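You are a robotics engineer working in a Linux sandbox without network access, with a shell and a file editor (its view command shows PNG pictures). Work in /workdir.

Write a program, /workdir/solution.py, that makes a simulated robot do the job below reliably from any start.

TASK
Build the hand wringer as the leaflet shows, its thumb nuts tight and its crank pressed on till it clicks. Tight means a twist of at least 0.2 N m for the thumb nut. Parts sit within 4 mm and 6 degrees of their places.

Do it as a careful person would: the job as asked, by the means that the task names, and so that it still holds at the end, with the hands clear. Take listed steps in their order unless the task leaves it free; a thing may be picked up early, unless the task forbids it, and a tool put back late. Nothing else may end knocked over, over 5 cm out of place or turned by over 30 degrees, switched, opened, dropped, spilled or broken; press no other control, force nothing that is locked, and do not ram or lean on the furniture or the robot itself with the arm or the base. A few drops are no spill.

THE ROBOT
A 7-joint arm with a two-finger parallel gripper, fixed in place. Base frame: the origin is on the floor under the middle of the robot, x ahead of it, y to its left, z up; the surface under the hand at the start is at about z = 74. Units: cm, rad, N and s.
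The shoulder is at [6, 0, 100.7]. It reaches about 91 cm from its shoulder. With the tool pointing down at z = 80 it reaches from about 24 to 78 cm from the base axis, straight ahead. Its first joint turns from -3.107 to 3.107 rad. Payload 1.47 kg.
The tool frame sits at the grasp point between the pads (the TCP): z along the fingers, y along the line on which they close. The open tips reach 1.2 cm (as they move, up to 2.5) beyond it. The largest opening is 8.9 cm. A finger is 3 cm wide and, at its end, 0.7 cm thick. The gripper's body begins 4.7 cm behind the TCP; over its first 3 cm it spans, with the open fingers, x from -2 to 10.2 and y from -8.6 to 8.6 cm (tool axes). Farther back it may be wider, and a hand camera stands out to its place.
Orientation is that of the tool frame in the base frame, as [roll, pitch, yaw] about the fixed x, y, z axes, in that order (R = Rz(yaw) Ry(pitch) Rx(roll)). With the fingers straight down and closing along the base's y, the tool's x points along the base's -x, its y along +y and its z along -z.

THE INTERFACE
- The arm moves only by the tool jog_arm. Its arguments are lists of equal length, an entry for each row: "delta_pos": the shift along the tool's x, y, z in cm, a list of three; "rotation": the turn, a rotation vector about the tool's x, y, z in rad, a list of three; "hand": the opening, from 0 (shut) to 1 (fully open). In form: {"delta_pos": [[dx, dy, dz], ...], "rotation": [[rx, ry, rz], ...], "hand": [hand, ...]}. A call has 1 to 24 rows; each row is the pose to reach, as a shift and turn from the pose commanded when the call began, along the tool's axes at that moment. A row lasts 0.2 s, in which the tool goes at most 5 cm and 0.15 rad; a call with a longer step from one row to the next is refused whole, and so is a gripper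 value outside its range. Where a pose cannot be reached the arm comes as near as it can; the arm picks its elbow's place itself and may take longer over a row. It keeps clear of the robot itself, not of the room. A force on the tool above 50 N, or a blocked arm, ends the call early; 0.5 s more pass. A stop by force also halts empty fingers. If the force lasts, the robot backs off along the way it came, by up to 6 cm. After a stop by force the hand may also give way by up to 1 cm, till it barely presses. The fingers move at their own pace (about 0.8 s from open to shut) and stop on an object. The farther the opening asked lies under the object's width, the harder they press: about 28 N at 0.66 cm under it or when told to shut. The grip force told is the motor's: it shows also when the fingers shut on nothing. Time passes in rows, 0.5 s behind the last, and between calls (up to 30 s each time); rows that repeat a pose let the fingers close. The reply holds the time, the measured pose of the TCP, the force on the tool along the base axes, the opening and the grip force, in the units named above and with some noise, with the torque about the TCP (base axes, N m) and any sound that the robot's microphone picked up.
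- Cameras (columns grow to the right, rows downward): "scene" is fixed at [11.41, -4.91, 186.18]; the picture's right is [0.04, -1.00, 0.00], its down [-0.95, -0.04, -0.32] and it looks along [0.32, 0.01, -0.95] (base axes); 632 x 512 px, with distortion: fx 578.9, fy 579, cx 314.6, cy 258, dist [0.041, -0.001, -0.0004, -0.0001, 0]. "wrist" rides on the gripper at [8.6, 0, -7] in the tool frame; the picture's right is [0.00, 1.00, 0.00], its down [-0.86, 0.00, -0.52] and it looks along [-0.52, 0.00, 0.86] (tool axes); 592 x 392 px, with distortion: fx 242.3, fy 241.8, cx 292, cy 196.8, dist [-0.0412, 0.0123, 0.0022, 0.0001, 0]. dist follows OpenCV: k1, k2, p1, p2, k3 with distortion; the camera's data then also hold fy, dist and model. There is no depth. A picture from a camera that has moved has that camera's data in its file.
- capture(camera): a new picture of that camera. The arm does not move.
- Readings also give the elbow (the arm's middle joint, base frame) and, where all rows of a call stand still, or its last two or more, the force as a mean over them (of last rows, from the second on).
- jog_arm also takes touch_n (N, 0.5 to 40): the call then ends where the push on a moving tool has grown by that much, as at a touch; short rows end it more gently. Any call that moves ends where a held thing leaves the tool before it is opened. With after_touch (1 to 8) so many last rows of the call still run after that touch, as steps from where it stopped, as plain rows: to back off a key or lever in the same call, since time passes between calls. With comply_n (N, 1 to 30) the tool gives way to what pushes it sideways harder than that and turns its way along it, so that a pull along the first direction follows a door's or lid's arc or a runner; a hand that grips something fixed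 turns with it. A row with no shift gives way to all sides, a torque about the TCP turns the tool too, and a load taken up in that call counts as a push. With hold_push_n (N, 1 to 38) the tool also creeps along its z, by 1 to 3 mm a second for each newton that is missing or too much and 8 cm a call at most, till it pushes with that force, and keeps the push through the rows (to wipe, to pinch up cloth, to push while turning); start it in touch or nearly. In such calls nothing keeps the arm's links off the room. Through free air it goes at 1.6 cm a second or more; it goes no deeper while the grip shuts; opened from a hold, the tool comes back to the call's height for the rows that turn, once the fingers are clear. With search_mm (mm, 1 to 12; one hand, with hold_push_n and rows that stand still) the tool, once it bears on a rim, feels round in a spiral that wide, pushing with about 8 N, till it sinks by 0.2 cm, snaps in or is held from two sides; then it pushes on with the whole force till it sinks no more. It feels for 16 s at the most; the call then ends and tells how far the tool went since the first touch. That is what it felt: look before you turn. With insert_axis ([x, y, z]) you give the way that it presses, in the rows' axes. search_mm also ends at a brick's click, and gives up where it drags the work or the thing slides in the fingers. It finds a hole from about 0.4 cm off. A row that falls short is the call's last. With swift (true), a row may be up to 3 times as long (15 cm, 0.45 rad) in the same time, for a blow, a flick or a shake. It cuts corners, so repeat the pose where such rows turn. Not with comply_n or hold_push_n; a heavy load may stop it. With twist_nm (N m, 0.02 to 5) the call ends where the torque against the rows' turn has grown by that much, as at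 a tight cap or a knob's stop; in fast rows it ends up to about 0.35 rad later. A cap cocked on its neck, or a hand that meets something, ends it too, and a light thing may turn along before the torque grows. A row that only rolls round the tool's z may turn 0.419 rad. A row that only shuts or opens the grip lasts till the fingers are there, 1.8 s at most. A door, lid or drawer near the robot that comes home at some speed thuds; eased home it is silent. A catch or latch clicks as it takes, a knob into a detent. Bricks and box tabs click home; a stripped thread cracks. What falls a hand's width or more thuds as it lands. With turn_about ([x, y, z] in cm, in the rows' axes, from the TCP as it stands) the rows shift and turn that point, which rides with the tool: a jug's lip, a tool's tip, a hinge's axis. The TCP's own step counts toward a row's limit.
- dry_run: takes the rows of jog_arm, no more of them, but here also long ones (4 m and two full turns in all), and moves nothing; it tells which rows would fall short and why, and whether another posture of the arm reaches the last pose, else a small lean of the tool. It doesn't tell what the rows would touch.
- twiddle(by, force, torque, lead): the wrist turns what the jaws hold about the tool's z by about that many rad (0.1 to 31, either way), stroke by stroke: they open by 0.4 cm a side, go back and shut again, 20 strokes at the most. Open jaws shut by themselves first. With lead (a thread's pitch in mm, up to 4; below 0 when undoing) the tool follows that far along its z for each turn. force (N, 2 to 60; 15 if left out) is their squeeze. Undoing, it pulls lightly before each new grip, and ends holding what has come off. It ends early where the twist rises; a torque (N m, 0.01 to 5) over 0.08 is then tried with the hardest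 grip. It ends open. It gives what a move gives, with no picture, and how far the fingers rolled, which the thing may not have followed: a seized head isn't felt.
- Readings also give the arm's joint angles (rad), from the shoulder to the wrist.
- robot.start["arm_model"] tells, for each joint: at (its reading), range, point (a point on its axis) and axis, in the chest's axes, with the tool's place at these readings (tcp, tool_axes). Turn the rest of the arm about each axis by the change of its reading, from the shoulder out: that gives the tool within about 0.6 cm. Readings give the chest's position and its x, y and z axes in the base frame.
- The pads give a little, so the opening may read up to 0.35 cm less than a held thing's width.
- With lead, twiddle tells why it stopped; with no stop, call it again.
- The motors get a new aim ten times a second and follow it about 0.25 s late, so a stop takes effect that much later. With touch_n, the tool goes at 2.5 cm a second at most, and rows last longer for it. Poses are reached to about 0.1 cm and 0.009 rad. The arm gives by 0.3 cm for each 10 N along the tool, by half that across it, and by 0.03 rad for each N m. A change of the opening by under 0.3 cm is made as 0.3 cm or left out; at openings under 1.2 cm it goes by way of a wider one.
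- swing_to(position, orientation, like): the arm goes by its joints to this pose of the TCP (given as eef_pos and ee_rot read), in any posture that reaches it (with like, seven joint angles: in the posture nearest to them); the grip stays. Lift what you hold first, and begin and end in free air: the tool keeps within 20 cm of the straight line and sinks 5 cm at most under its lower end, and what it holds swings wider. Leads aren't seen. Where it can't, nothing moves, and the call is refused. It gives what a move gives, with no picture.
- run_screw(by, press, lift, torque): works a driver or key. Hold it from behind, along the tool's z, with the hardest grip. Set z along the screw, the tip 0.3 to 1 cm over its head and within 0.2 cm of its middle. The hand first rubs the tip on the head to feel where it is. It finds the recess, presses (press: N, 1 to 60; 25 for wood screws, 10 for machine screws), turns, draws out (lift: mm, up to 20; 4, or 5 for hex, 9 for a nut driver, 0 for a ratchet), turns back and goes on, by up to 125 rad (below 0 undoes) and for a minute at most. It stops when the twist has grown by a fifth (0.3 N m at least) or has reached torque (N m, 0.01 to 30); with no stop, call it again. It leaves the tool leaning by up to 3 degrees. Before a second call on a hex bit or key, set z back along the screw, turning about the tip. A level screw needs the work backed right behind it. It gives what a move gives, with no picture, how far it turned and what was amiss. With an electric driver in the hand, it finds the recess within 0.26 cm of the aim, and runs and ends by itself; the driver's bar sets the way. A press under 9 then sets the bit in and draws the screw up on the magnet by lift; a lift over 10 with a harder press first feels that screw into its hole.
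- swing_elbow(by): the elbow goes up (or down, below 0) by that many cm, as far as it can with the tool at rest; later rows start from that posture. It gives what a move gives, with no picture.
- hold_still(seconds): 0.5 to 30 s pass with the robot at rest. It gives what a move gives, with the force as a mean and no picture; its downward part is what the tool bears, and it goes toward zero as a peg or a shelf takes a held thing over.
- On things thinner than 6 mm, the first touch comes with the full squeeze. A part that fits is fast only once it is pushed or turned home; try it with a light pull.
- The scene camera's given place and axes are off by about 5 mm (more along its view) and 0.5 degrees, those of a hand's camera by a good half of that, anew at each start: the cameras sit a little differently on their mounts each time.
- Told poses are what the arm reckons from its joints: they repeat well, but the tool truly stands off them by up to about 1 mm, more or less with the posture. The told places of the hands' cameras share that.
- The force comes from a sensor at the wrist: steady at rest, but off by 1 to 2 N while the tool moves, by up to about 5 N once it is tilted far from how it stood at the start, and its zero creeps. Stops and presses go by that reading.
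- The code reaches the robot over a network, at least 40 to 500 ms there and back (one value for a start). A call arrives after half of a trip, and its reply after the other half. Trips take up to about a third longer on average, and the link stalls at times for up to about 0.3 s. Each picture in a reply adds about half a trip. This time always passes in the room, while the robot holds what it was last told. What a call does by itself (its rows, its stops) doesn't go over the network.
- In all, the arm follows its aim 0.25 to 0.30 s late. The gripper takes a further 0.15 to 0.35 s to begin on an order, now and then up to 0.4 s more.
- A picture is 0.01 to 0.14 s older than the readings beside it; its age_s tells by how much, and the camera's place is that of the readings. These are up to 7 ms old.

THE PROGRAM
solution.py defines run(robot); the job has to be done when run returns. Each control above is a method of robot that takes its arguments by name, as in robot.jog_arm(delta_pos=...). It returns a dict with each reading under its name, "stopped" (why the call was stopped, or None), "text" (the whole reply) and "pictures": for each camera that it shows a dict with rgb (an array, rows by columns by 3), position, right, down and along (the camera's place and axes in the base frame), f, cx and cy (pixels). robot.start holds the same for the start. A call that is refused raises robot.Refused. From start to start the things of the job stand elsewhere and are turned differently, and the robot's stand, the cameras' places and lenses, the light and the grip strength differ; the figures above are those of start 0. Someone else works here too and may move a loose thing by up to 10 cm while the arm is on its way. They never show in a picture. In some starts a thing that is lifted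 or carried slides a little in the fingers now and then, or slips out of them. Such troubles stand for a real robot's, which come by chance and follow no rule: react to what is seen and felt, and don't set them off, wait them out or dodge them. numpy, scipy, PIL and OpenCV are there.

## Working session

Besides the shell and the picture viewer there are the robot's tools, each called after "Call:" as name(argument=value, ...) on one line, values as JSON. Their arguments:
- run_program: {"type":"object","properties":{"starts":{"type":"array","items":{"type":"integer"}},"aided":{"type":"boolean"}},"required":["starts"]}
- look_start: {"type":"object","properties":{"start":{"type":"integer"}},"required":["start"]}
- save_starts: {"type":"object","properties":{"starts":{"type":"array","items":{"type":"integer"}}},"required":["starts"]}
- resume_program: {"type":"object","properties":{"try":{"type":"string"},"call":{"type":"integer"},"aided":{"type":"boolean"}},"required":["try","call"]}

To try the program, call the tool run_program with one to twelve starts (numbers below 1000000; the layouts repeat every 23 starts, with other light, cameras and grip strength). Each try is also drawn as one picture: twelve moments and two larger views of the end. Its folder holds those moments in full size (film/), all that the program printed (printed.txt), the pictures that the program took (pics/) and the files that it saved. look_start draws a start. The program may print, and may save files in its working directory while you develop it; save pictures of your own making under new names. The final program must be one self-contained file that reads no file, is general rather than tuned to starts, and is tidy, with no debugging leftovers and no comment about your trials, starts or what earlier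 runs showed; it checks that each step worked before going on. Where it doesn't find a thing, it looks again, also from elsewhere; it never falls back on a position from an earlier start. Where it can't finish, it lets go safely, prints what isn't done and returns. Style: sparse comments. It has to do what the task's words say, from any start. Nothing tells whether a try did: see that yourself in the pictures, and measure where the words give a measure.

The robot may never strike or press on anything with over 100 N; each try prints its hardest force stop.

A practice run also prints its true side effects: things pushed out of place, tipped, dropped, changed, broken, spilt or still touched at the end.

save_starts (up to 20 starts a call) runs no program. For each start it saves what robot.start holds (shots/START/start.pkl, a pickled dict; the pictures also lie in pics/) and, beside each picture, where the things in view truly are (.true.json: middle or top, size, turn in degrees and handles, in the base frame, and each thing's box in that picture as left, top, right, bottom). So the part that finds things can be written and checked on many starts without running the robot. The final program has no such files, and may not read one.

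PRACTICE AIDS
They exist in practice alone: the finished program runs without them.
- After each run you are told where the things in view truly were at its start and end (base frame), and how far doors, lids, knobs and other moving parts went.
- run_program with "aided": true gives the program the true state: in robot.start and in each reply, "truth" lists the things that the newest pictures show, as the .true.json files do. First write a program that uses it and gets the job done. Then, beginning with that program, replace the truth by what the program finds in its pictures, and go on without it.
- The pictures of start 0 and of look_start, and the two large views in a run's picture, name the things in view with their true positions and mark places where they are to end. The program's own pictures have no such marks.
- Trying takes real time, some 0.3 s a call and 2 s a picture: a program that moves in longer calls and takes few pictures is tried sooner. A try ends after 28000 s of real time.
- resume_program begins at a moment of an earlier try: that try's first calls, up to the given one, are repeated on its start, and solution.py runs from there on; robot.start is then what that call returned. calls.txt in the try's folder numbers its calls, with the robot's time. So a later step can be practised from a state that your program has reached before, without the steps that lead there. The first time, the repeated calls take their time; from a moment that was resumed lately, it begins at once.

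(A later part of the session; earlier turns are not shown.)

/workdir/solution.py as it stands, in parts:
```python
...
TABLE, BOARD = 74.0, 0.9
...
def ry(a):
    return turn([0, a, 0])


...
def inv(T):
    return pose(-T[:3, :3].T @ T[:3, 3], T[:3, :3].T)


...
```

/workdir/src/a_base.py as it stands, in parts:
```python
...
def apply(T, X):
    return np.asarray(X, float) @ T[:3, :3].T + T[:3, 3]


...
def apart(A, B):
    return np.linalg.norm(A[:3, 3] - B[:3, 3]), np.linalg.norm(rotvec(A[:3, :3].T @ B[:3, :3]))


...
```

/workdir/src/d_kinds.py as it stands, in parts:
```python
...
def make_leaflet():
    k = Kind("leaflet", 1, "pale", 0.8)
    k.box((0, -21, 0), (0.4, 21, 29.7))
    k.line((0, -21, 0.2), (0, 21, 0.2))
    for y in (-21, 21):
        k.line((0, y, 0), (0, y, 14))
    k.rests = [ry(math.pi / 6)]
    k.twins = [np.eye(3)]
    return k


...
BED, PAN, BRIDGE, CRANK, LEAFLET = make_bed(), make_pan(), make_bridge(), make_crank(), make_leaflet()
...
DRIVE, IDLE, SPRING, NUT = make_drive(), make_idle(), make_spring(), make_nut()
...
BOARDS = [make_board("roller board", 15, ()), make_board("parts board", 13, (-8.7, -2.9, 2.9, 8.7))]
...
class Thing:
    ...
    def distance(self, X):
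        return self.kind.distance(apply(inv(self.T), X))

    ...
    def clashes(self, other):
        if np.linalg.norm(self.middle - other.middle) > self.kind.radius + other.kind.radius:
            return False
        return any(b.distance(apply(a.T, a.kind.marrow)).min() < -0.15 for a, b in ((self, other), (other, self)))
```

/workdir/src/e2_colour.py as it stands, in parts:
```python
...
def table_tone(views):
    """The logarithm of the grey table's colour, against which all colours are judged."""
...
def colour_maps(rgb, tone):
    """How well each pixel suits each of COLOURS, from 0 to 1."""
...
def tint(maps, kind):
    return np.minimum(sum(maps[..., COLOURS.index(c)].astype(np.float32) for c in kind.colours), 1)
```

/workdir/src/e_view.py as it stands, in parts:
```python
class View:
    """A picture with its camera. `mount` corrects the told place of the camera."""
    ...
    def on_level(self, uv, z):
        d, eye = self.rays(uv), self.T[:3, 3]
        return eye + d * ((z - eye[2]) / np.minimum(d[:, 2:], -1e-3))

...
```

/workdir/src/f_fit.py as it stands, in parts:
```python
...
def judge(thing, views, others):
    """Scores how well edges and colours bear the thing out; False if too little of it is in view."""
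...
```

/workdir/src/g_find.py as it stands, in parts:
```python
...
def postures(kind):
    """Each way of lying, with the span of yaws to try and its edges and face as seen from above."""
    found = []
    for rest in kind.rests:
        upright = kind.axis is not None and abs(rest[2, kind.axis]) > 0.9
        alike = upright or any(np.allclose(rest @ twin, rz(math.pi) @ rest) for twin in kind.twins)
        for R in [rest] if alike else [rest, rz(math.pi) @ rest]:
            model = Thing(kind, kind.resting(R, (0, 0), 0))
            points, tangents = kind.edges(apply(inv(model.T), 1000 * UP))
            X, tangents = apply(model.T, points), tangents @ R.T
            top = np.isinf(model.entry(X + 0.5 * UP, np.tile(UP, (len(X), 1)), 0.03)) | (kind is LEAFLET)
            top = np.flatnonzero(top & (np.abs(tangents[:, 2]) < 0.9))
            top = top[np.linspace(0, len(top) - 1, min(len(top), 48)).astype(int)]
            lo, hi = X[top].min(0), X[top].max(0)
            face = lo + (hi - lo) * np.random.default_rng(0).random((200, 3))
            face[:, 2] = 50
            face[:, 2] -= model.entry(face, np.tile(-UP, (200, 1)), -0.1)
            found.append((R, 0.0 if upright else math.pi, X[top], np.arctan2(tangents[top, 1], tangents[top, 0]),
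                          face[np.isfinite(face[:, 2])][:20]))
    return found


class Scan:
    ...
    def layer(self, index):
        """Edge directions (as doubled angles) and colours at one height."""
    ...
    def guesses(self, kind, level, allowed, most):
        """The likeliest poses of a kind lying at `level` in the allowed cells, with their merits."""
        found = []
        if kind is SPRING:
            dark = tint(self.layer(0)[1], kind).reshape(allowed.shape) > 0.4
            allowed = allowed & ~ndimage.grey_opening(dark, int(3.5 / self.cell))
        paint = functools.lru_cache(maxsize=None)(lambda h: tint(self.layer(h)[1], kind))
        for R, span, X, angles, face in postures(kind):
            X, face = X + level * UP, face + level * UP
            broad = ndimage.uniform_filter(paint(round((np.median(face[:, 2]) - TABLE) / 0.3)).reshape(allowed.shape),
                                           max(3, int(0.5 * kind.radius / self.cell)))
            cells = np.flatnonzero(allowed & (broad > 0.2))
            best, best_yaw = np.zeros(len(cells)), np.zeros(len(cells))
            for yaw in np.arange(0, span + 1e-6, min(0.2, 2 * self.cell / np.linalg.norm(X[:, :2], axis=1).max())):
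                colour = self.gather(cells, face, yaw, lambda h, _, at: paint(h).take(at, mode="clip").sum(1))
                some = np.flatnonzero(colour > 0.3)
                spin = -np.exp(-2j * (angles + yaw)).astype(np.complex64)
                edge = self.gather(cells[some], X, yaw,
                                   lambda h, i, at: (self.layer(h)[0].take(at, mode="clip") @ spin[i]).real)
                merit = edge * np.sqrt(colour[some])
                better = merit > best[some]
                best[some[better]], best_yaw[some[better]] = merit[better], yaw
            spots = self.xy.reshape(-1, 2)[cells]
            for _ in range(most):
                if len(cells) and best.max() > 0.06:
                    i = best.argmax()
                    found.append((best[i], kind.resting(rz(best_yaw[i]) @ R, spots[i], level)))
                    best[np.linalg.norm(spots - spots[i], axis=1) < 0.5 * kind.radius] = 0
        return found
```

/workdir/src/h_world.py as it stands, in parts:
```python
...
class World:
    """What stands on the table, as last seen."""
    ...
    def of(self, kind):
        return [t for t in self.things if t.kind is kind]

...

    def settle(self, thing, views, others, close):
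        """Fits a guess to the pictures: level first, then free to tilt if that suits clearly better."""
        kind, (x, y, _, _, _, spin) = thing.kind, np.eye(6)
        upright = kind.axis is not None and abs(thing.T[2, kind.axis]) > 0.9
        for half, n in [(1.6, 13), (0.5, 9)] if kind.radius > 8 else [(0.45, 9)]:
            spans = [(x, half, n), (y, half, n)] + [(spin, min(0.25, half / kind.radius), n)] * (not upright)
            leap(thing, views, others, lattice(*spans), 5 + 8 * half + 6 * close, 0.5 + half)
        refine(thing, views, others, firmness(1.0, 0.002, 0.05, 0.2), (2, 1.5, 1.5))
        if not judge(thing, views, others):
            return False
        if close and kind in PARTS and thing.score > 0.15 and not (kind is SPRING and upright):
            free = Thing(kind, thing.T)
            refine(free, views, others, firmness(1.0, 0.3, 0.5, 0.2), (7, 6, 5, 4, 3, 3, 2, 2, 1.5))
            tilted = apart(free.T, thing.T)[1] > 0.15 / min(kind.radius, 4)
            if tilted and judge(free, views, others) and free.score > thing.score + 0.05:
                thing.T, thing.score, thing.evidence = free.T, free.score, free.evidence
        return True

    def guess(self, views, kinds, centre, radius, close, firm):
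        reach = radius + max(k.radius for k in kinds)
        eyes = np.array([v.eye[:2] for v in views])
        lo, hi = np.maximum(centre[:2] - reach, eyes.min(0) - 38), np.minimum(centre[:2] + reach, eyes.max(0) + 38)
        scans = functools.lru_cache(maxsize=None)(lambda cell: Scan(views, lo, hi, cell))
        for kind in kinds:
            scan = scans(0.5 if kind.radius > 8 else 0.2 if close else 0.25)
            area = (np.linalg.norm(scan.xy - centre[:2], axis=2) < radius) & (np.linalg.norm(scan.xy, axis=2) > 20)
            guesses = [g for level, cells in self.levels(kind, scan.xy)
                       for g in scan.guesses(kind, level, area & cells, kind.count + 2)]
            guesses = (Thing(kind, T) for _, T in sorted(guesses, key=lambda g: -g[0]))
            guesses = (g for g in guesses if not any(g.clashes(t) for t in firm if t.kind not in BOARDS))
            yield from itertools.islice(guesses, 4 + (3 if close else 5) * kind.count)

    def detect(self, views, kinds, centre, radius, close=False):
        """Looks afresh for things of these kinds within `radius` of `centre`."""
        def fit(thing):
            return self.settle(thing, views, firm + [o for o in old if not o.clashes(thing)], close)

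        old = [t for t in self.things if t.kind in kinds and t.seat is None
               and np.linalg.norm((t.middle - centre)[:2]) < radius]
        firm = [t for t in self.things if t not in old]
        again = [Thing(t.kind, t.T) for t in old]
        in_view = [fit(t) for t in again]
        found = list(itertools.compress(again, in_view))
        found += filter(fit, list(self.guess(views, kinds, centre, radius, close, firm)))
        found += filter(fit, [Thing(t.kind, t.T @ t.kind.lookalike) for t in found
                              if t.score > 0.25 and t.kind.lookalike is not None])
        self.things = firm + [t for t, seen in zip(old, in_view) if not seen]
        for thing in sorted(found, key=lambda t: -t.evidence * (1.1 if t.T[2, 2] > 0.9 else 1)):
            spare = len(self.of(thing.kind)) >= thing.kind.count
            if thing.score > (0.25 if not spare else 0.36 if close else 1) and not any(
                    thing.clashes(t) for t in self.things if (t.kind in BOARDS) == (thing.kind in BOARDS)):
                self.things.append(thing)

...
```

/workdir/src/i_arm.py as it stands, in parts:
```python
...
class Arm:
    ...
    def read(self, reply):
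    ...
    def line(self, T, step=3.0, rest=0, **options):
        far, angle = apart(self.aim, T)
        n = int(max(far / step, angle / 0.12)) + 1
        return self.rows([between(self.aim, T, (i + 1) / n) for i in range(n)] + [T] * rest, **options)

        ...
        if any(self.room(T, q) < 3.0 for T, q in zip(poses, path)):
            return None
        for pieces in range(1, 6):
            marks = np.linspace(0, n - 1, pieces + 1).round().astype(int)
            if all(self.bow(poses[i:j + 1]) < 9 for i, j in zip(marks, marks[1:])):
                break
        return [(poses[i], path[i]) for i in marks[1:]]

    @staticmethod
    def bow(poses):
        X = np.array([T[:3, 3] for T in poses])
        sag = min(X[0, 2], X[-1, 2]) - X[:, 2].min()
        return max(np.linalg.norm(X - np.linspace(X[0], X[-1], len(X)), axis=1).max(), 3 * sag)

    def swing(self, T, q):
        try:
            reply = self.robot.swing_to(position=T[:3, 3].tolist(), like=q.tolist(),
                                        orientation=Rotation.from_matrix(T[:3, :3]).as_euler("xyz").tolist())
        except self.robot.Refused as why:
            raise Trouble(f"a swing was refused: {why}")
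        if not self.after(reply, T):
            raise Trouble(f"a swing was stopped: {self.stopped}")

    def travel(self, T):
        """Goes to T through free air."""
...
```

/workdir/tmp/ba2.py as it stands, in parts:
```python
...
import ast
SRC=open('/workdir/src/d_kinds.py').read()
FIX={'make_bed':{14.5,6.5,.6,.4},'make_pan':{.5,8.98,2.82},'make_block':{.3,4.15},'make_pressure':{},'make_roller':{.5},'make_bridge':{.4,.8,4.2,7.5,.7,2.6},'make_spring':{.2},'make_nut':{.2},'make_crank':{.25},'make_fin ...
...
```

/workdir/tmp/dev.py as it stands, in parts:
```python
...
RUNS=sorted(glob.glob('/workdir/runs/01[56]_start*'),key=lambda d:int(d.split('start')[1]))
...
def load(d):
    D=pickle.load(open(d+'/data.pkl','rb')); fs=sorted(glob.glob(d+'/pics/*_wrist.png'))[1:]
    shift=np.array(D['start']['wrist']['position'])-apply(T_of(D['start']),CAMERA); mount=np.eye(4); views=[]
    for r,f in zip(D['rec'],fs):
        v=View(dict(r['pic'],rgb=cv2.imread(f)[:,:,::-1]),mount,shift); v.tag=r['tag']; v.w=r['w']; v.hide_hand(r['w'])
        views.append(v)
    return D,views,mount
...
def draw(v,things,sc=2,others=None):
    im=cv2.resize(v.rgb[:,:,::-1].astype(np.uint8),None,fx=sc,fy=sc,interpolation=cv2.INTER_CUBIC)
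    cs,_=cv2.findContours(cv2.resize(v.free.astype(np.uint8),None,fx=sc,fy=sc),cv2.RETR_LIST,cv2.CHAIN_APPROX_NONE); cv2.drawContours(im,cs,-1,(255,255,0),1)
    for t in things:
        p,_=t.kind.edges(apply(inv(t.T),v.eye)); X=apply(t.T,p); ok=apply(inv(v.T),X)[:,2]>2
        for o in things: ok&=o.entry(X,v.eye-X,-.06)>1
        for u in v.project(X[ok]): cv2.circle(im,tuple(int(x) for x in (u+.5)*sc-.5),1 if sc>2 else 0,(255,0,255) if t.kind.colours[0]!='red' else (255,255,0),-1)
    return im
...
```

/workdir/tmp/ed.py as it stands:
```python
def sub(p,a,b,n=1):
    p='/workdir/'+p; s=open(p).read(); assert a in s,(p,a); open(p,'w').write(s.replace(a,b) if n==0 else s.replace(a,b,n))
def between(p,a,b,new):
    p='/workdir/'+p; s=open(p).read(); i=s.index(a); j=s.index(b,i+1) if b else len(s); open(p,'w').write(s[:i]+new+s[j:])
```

View /workdir/tmp/a.png

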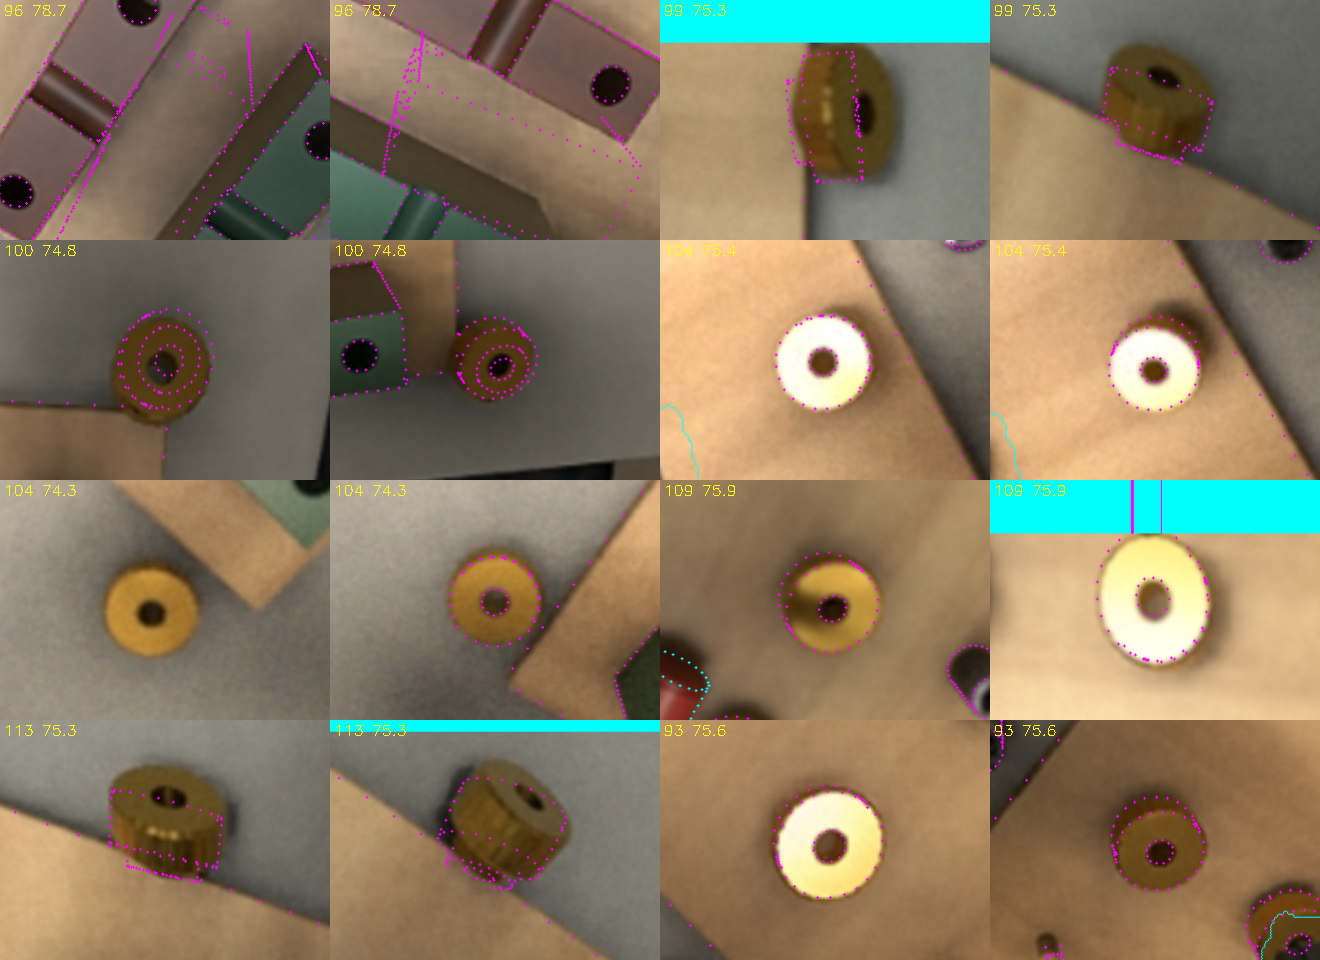

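View /workdir/tmp/b.png

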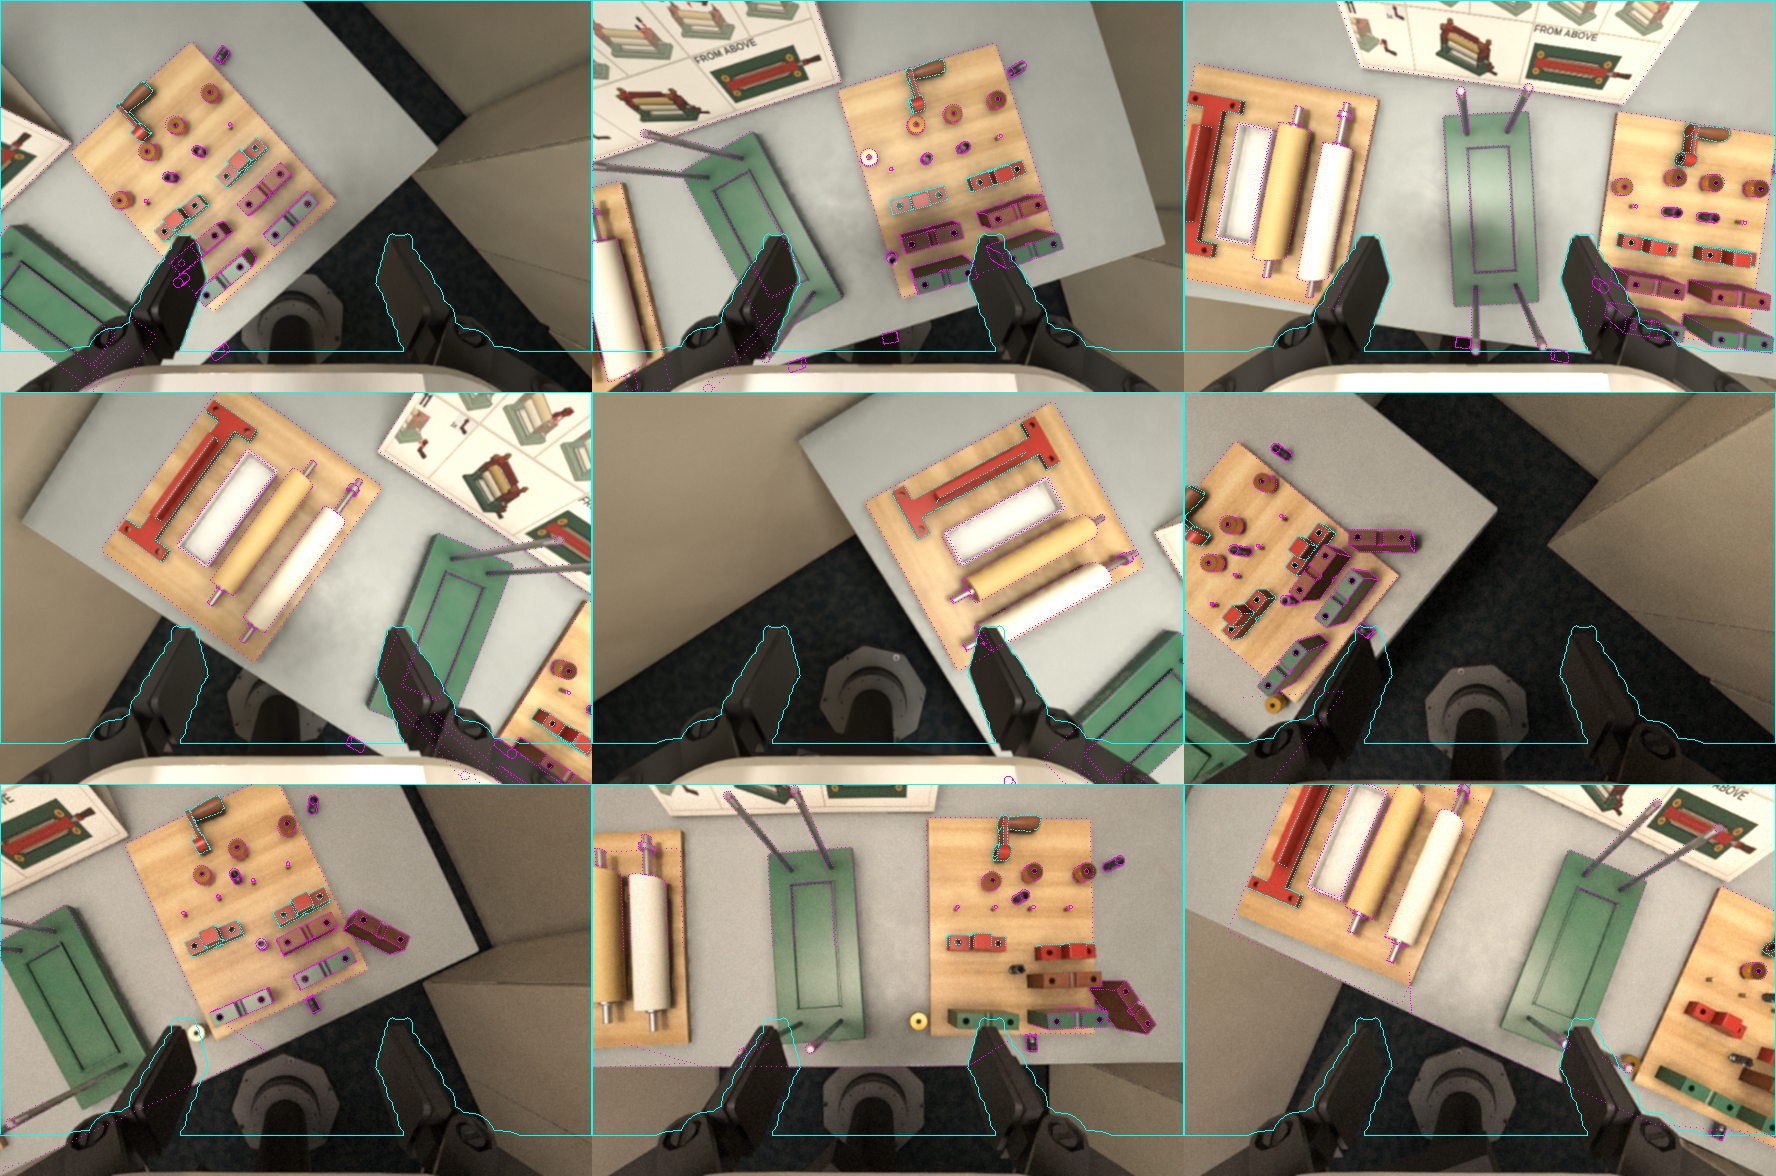

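```bash
cd /workdir && python3 - <<'E'
exec(open('/workdir/tmp/ed.py').read())
sub('src/g_find.py','''            dark = tint(self.layer(0)[1], kind).reshape(allowed.shape) > 0.4
            allowed = allowed & ~ndimage.grey_opening(dark, int(3.5 / self.cell))''','''            dark = (tint(self.layer(0)[1], kind) > 0.4) | ~self.layer(0)[1].any(1)
            allowed = allowed & ~ndimage.grey_opening(dark.reshape(allowed.shape), int(3.5 / self.cell))''')
sub('src/g_find.py','    for rest in kind.rests:','    for rest in kind.rests + [ry(0.47)] * (kind is NUT):')
sub('src/h_world.py','''            tilted = apart(free.T, thing.T)[1] > 0.15 / min(kind.radius, 4)
            if tilted and judge(''','''            if self.propped(free, others) and judge(''')
sub('src/h_world.py','''    def settle(''','''    @staticmethod
    def propped(thing, others):
        """Whether a tilted thing stands on something and leans on something."""
        X = apply(thing.T, thing.kind.skin)
        low = X[:, 2].min()
        X = X[X[:, 2] > low + 0.35]
        return low > TABLE - 0.25 and any(o.distance(X).min() < 0.2 for o in others)

    def settle(''')
sub('src/h_world.py','''        eyes = np.array([v.eye[:2] for v in views])
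        lo, hi = np.maximum(centre[:2] - reach, eyes.min(0) - 38), np.minimum(centre[:2] + reach, eyes.max(0) + 38)
''','''        eyes = np.array([v.eye for v in views])
        span = eyes[:, 2].max() - TABLE + 5
        lo = np.maximum(centre - reach, eyes.min(0) - span)[:2]
        hi = np.minimum(centre + reach, eyes.max(0) + span)[:2]
''')
sub('src/h_world.py','''            spare = len(self.of(thing.kind)) >= thing.kind.count
            if thing.score > (0.25 if not spare else 0.36 if close else 1) and not any(
                    thing.clashes(t) for t in self.things if (t.kind in BOARDS) == (thing.kind in BOARDS)):
''','''            spare = len(self.of(thing.kind)) - thing.kind.count
            if close:
                needed = 0.45 if spare >= 0 and not any(thing.clashes(t) for t in old) else 0.3
            else:
                needed = 0.25 if spare < (2 if thing.kind.count > 2 else 0) else 1.0
            if thing.score > needed and not any(thing.clashes(t) for t in self.things
                                                if (t.kind in BOARDS) == (thing.kind in BOARDS)):
''')
sub('src/d_kinds.py','''    k.line((0, -21, 0.2), (0, 21, 0.2))
    for y in (-21, 21):
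        k.line((0, y, 0), (0, y, 14))
''','''    for y, z in ((-21, 0.2), (21, 29.7)):
        k.line((0, -21, z), (0, 21, z))
        k.line((0, y, 0), (0, y, 29.7))
''')
E
cat > tmp/t12.py <<'E'
exec(open('/workdir/tmp/dev.py').read())
ims=[]
for d in RUNS:
    pic=json.load(open(d+'/pics/000_scene.json')); pic=pic.get('camera',pic); pic['rgb']=cv2.imread(d+'/pics/000_scene.png')[:,:,::-1]
    v=View(pic,np.eye(4),0); v.colours=colour_maps(v.rgb,table_tone([v])); w=World(); t0=time.time()
    aim=v.on_level([[v.K[0,2],v.K[1,2]]],TABLE)[0]
    w.detect([v],[LEAFLET],aim,55)
    old=[T for a,T in pickle.load(open(d+'/fit2.pkl','rb'))[1] if a=='leaflet'][0]
    print(d[-3:],'%.1fs'%(time.time()-t0),[(round(t.score,2),(inv(old)@t.T)[:3,3],round(math.degrees(apart(old,t.T)[1]),1)) for t in w.things],aim)
    ims.append(cv2.resize(draw(v,w.things,1),None,fx=.7,fy=.7))
cv2.imwrite('/workdir/tmp/a.png',np.vstack([np.hstack(ims[i:i+4]) for i in (0,4,8)]))
E
python3 tmp/t12.py
```

```text
t92 0.6s [(np.float64(0.36), array([-32.75, -33.74, -18.83]), 179.9)] [55.72 -3.91 74.  ]
t93 1.6s [(np.float64(0.72), array([0.23, 0.22, 0.03]), 0.2)] [45.62 44.23 74.  ]
t94 1.6s [(np.float64(0.75), array([0.04, 0.26, 0.03]), 0.6)] [38.02 34.16 74.  ]
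t95 0.6s [(np.float64(0.39), array([-34.91, -17.65, -20.02]), 179.9)] [55.66  2.31 74.  ]
t96 1.9s [(np.float64(0.73), array([-0.81, -0.92, -0.59]), 0.5)] [34.41 45.94 74.  ]
t97 1.5s [(np.float64(0.73), array([ 0.07, -0.87,  0.07]), 0.4)] [46.44 30.71 74.  ]
t99 1.8s [(np.float64(0.64), array([-34.4 , -62.63, -19.84]), 88.6)] [40.97 41.48 74.  ]
100 2.0s [(np.float64(0.64), array([ 0.07, -0.77,  0.  ]), 0.4)] [47.75  9.52 74.  ]
101 1.7s [(np.float64(0.82), array([ 0.01,  0.61, -0.06]), 0.2)] [50.81 18.   74.  ]
103 1.3s [(np.float64(0.84), array([ 0.19, -0.1 , -0.  ]), 0.3)] [50.64 15.14 74.  ]
104 1.0s [(np.float64(0.45), array([  9.45, -37.86,   5.51]), 179.7)] [45.04 38.47 74.  ]
107 2.1s [(np.float64(0.68), array([0.38, 1.42, 0.11]), 0.1)] [51.72 -3.81 74.  ]
109 0.4s [(np.float64(0.32), array([-35.22, -26.24, -20.34]), 0.7)] [40.64 46.38 74.  ]
113 0.8s [(np.float64(0.5), array([-3.97, 75.91, -2.23]), 0.2)] [42.64 40.99 74.  ]
```

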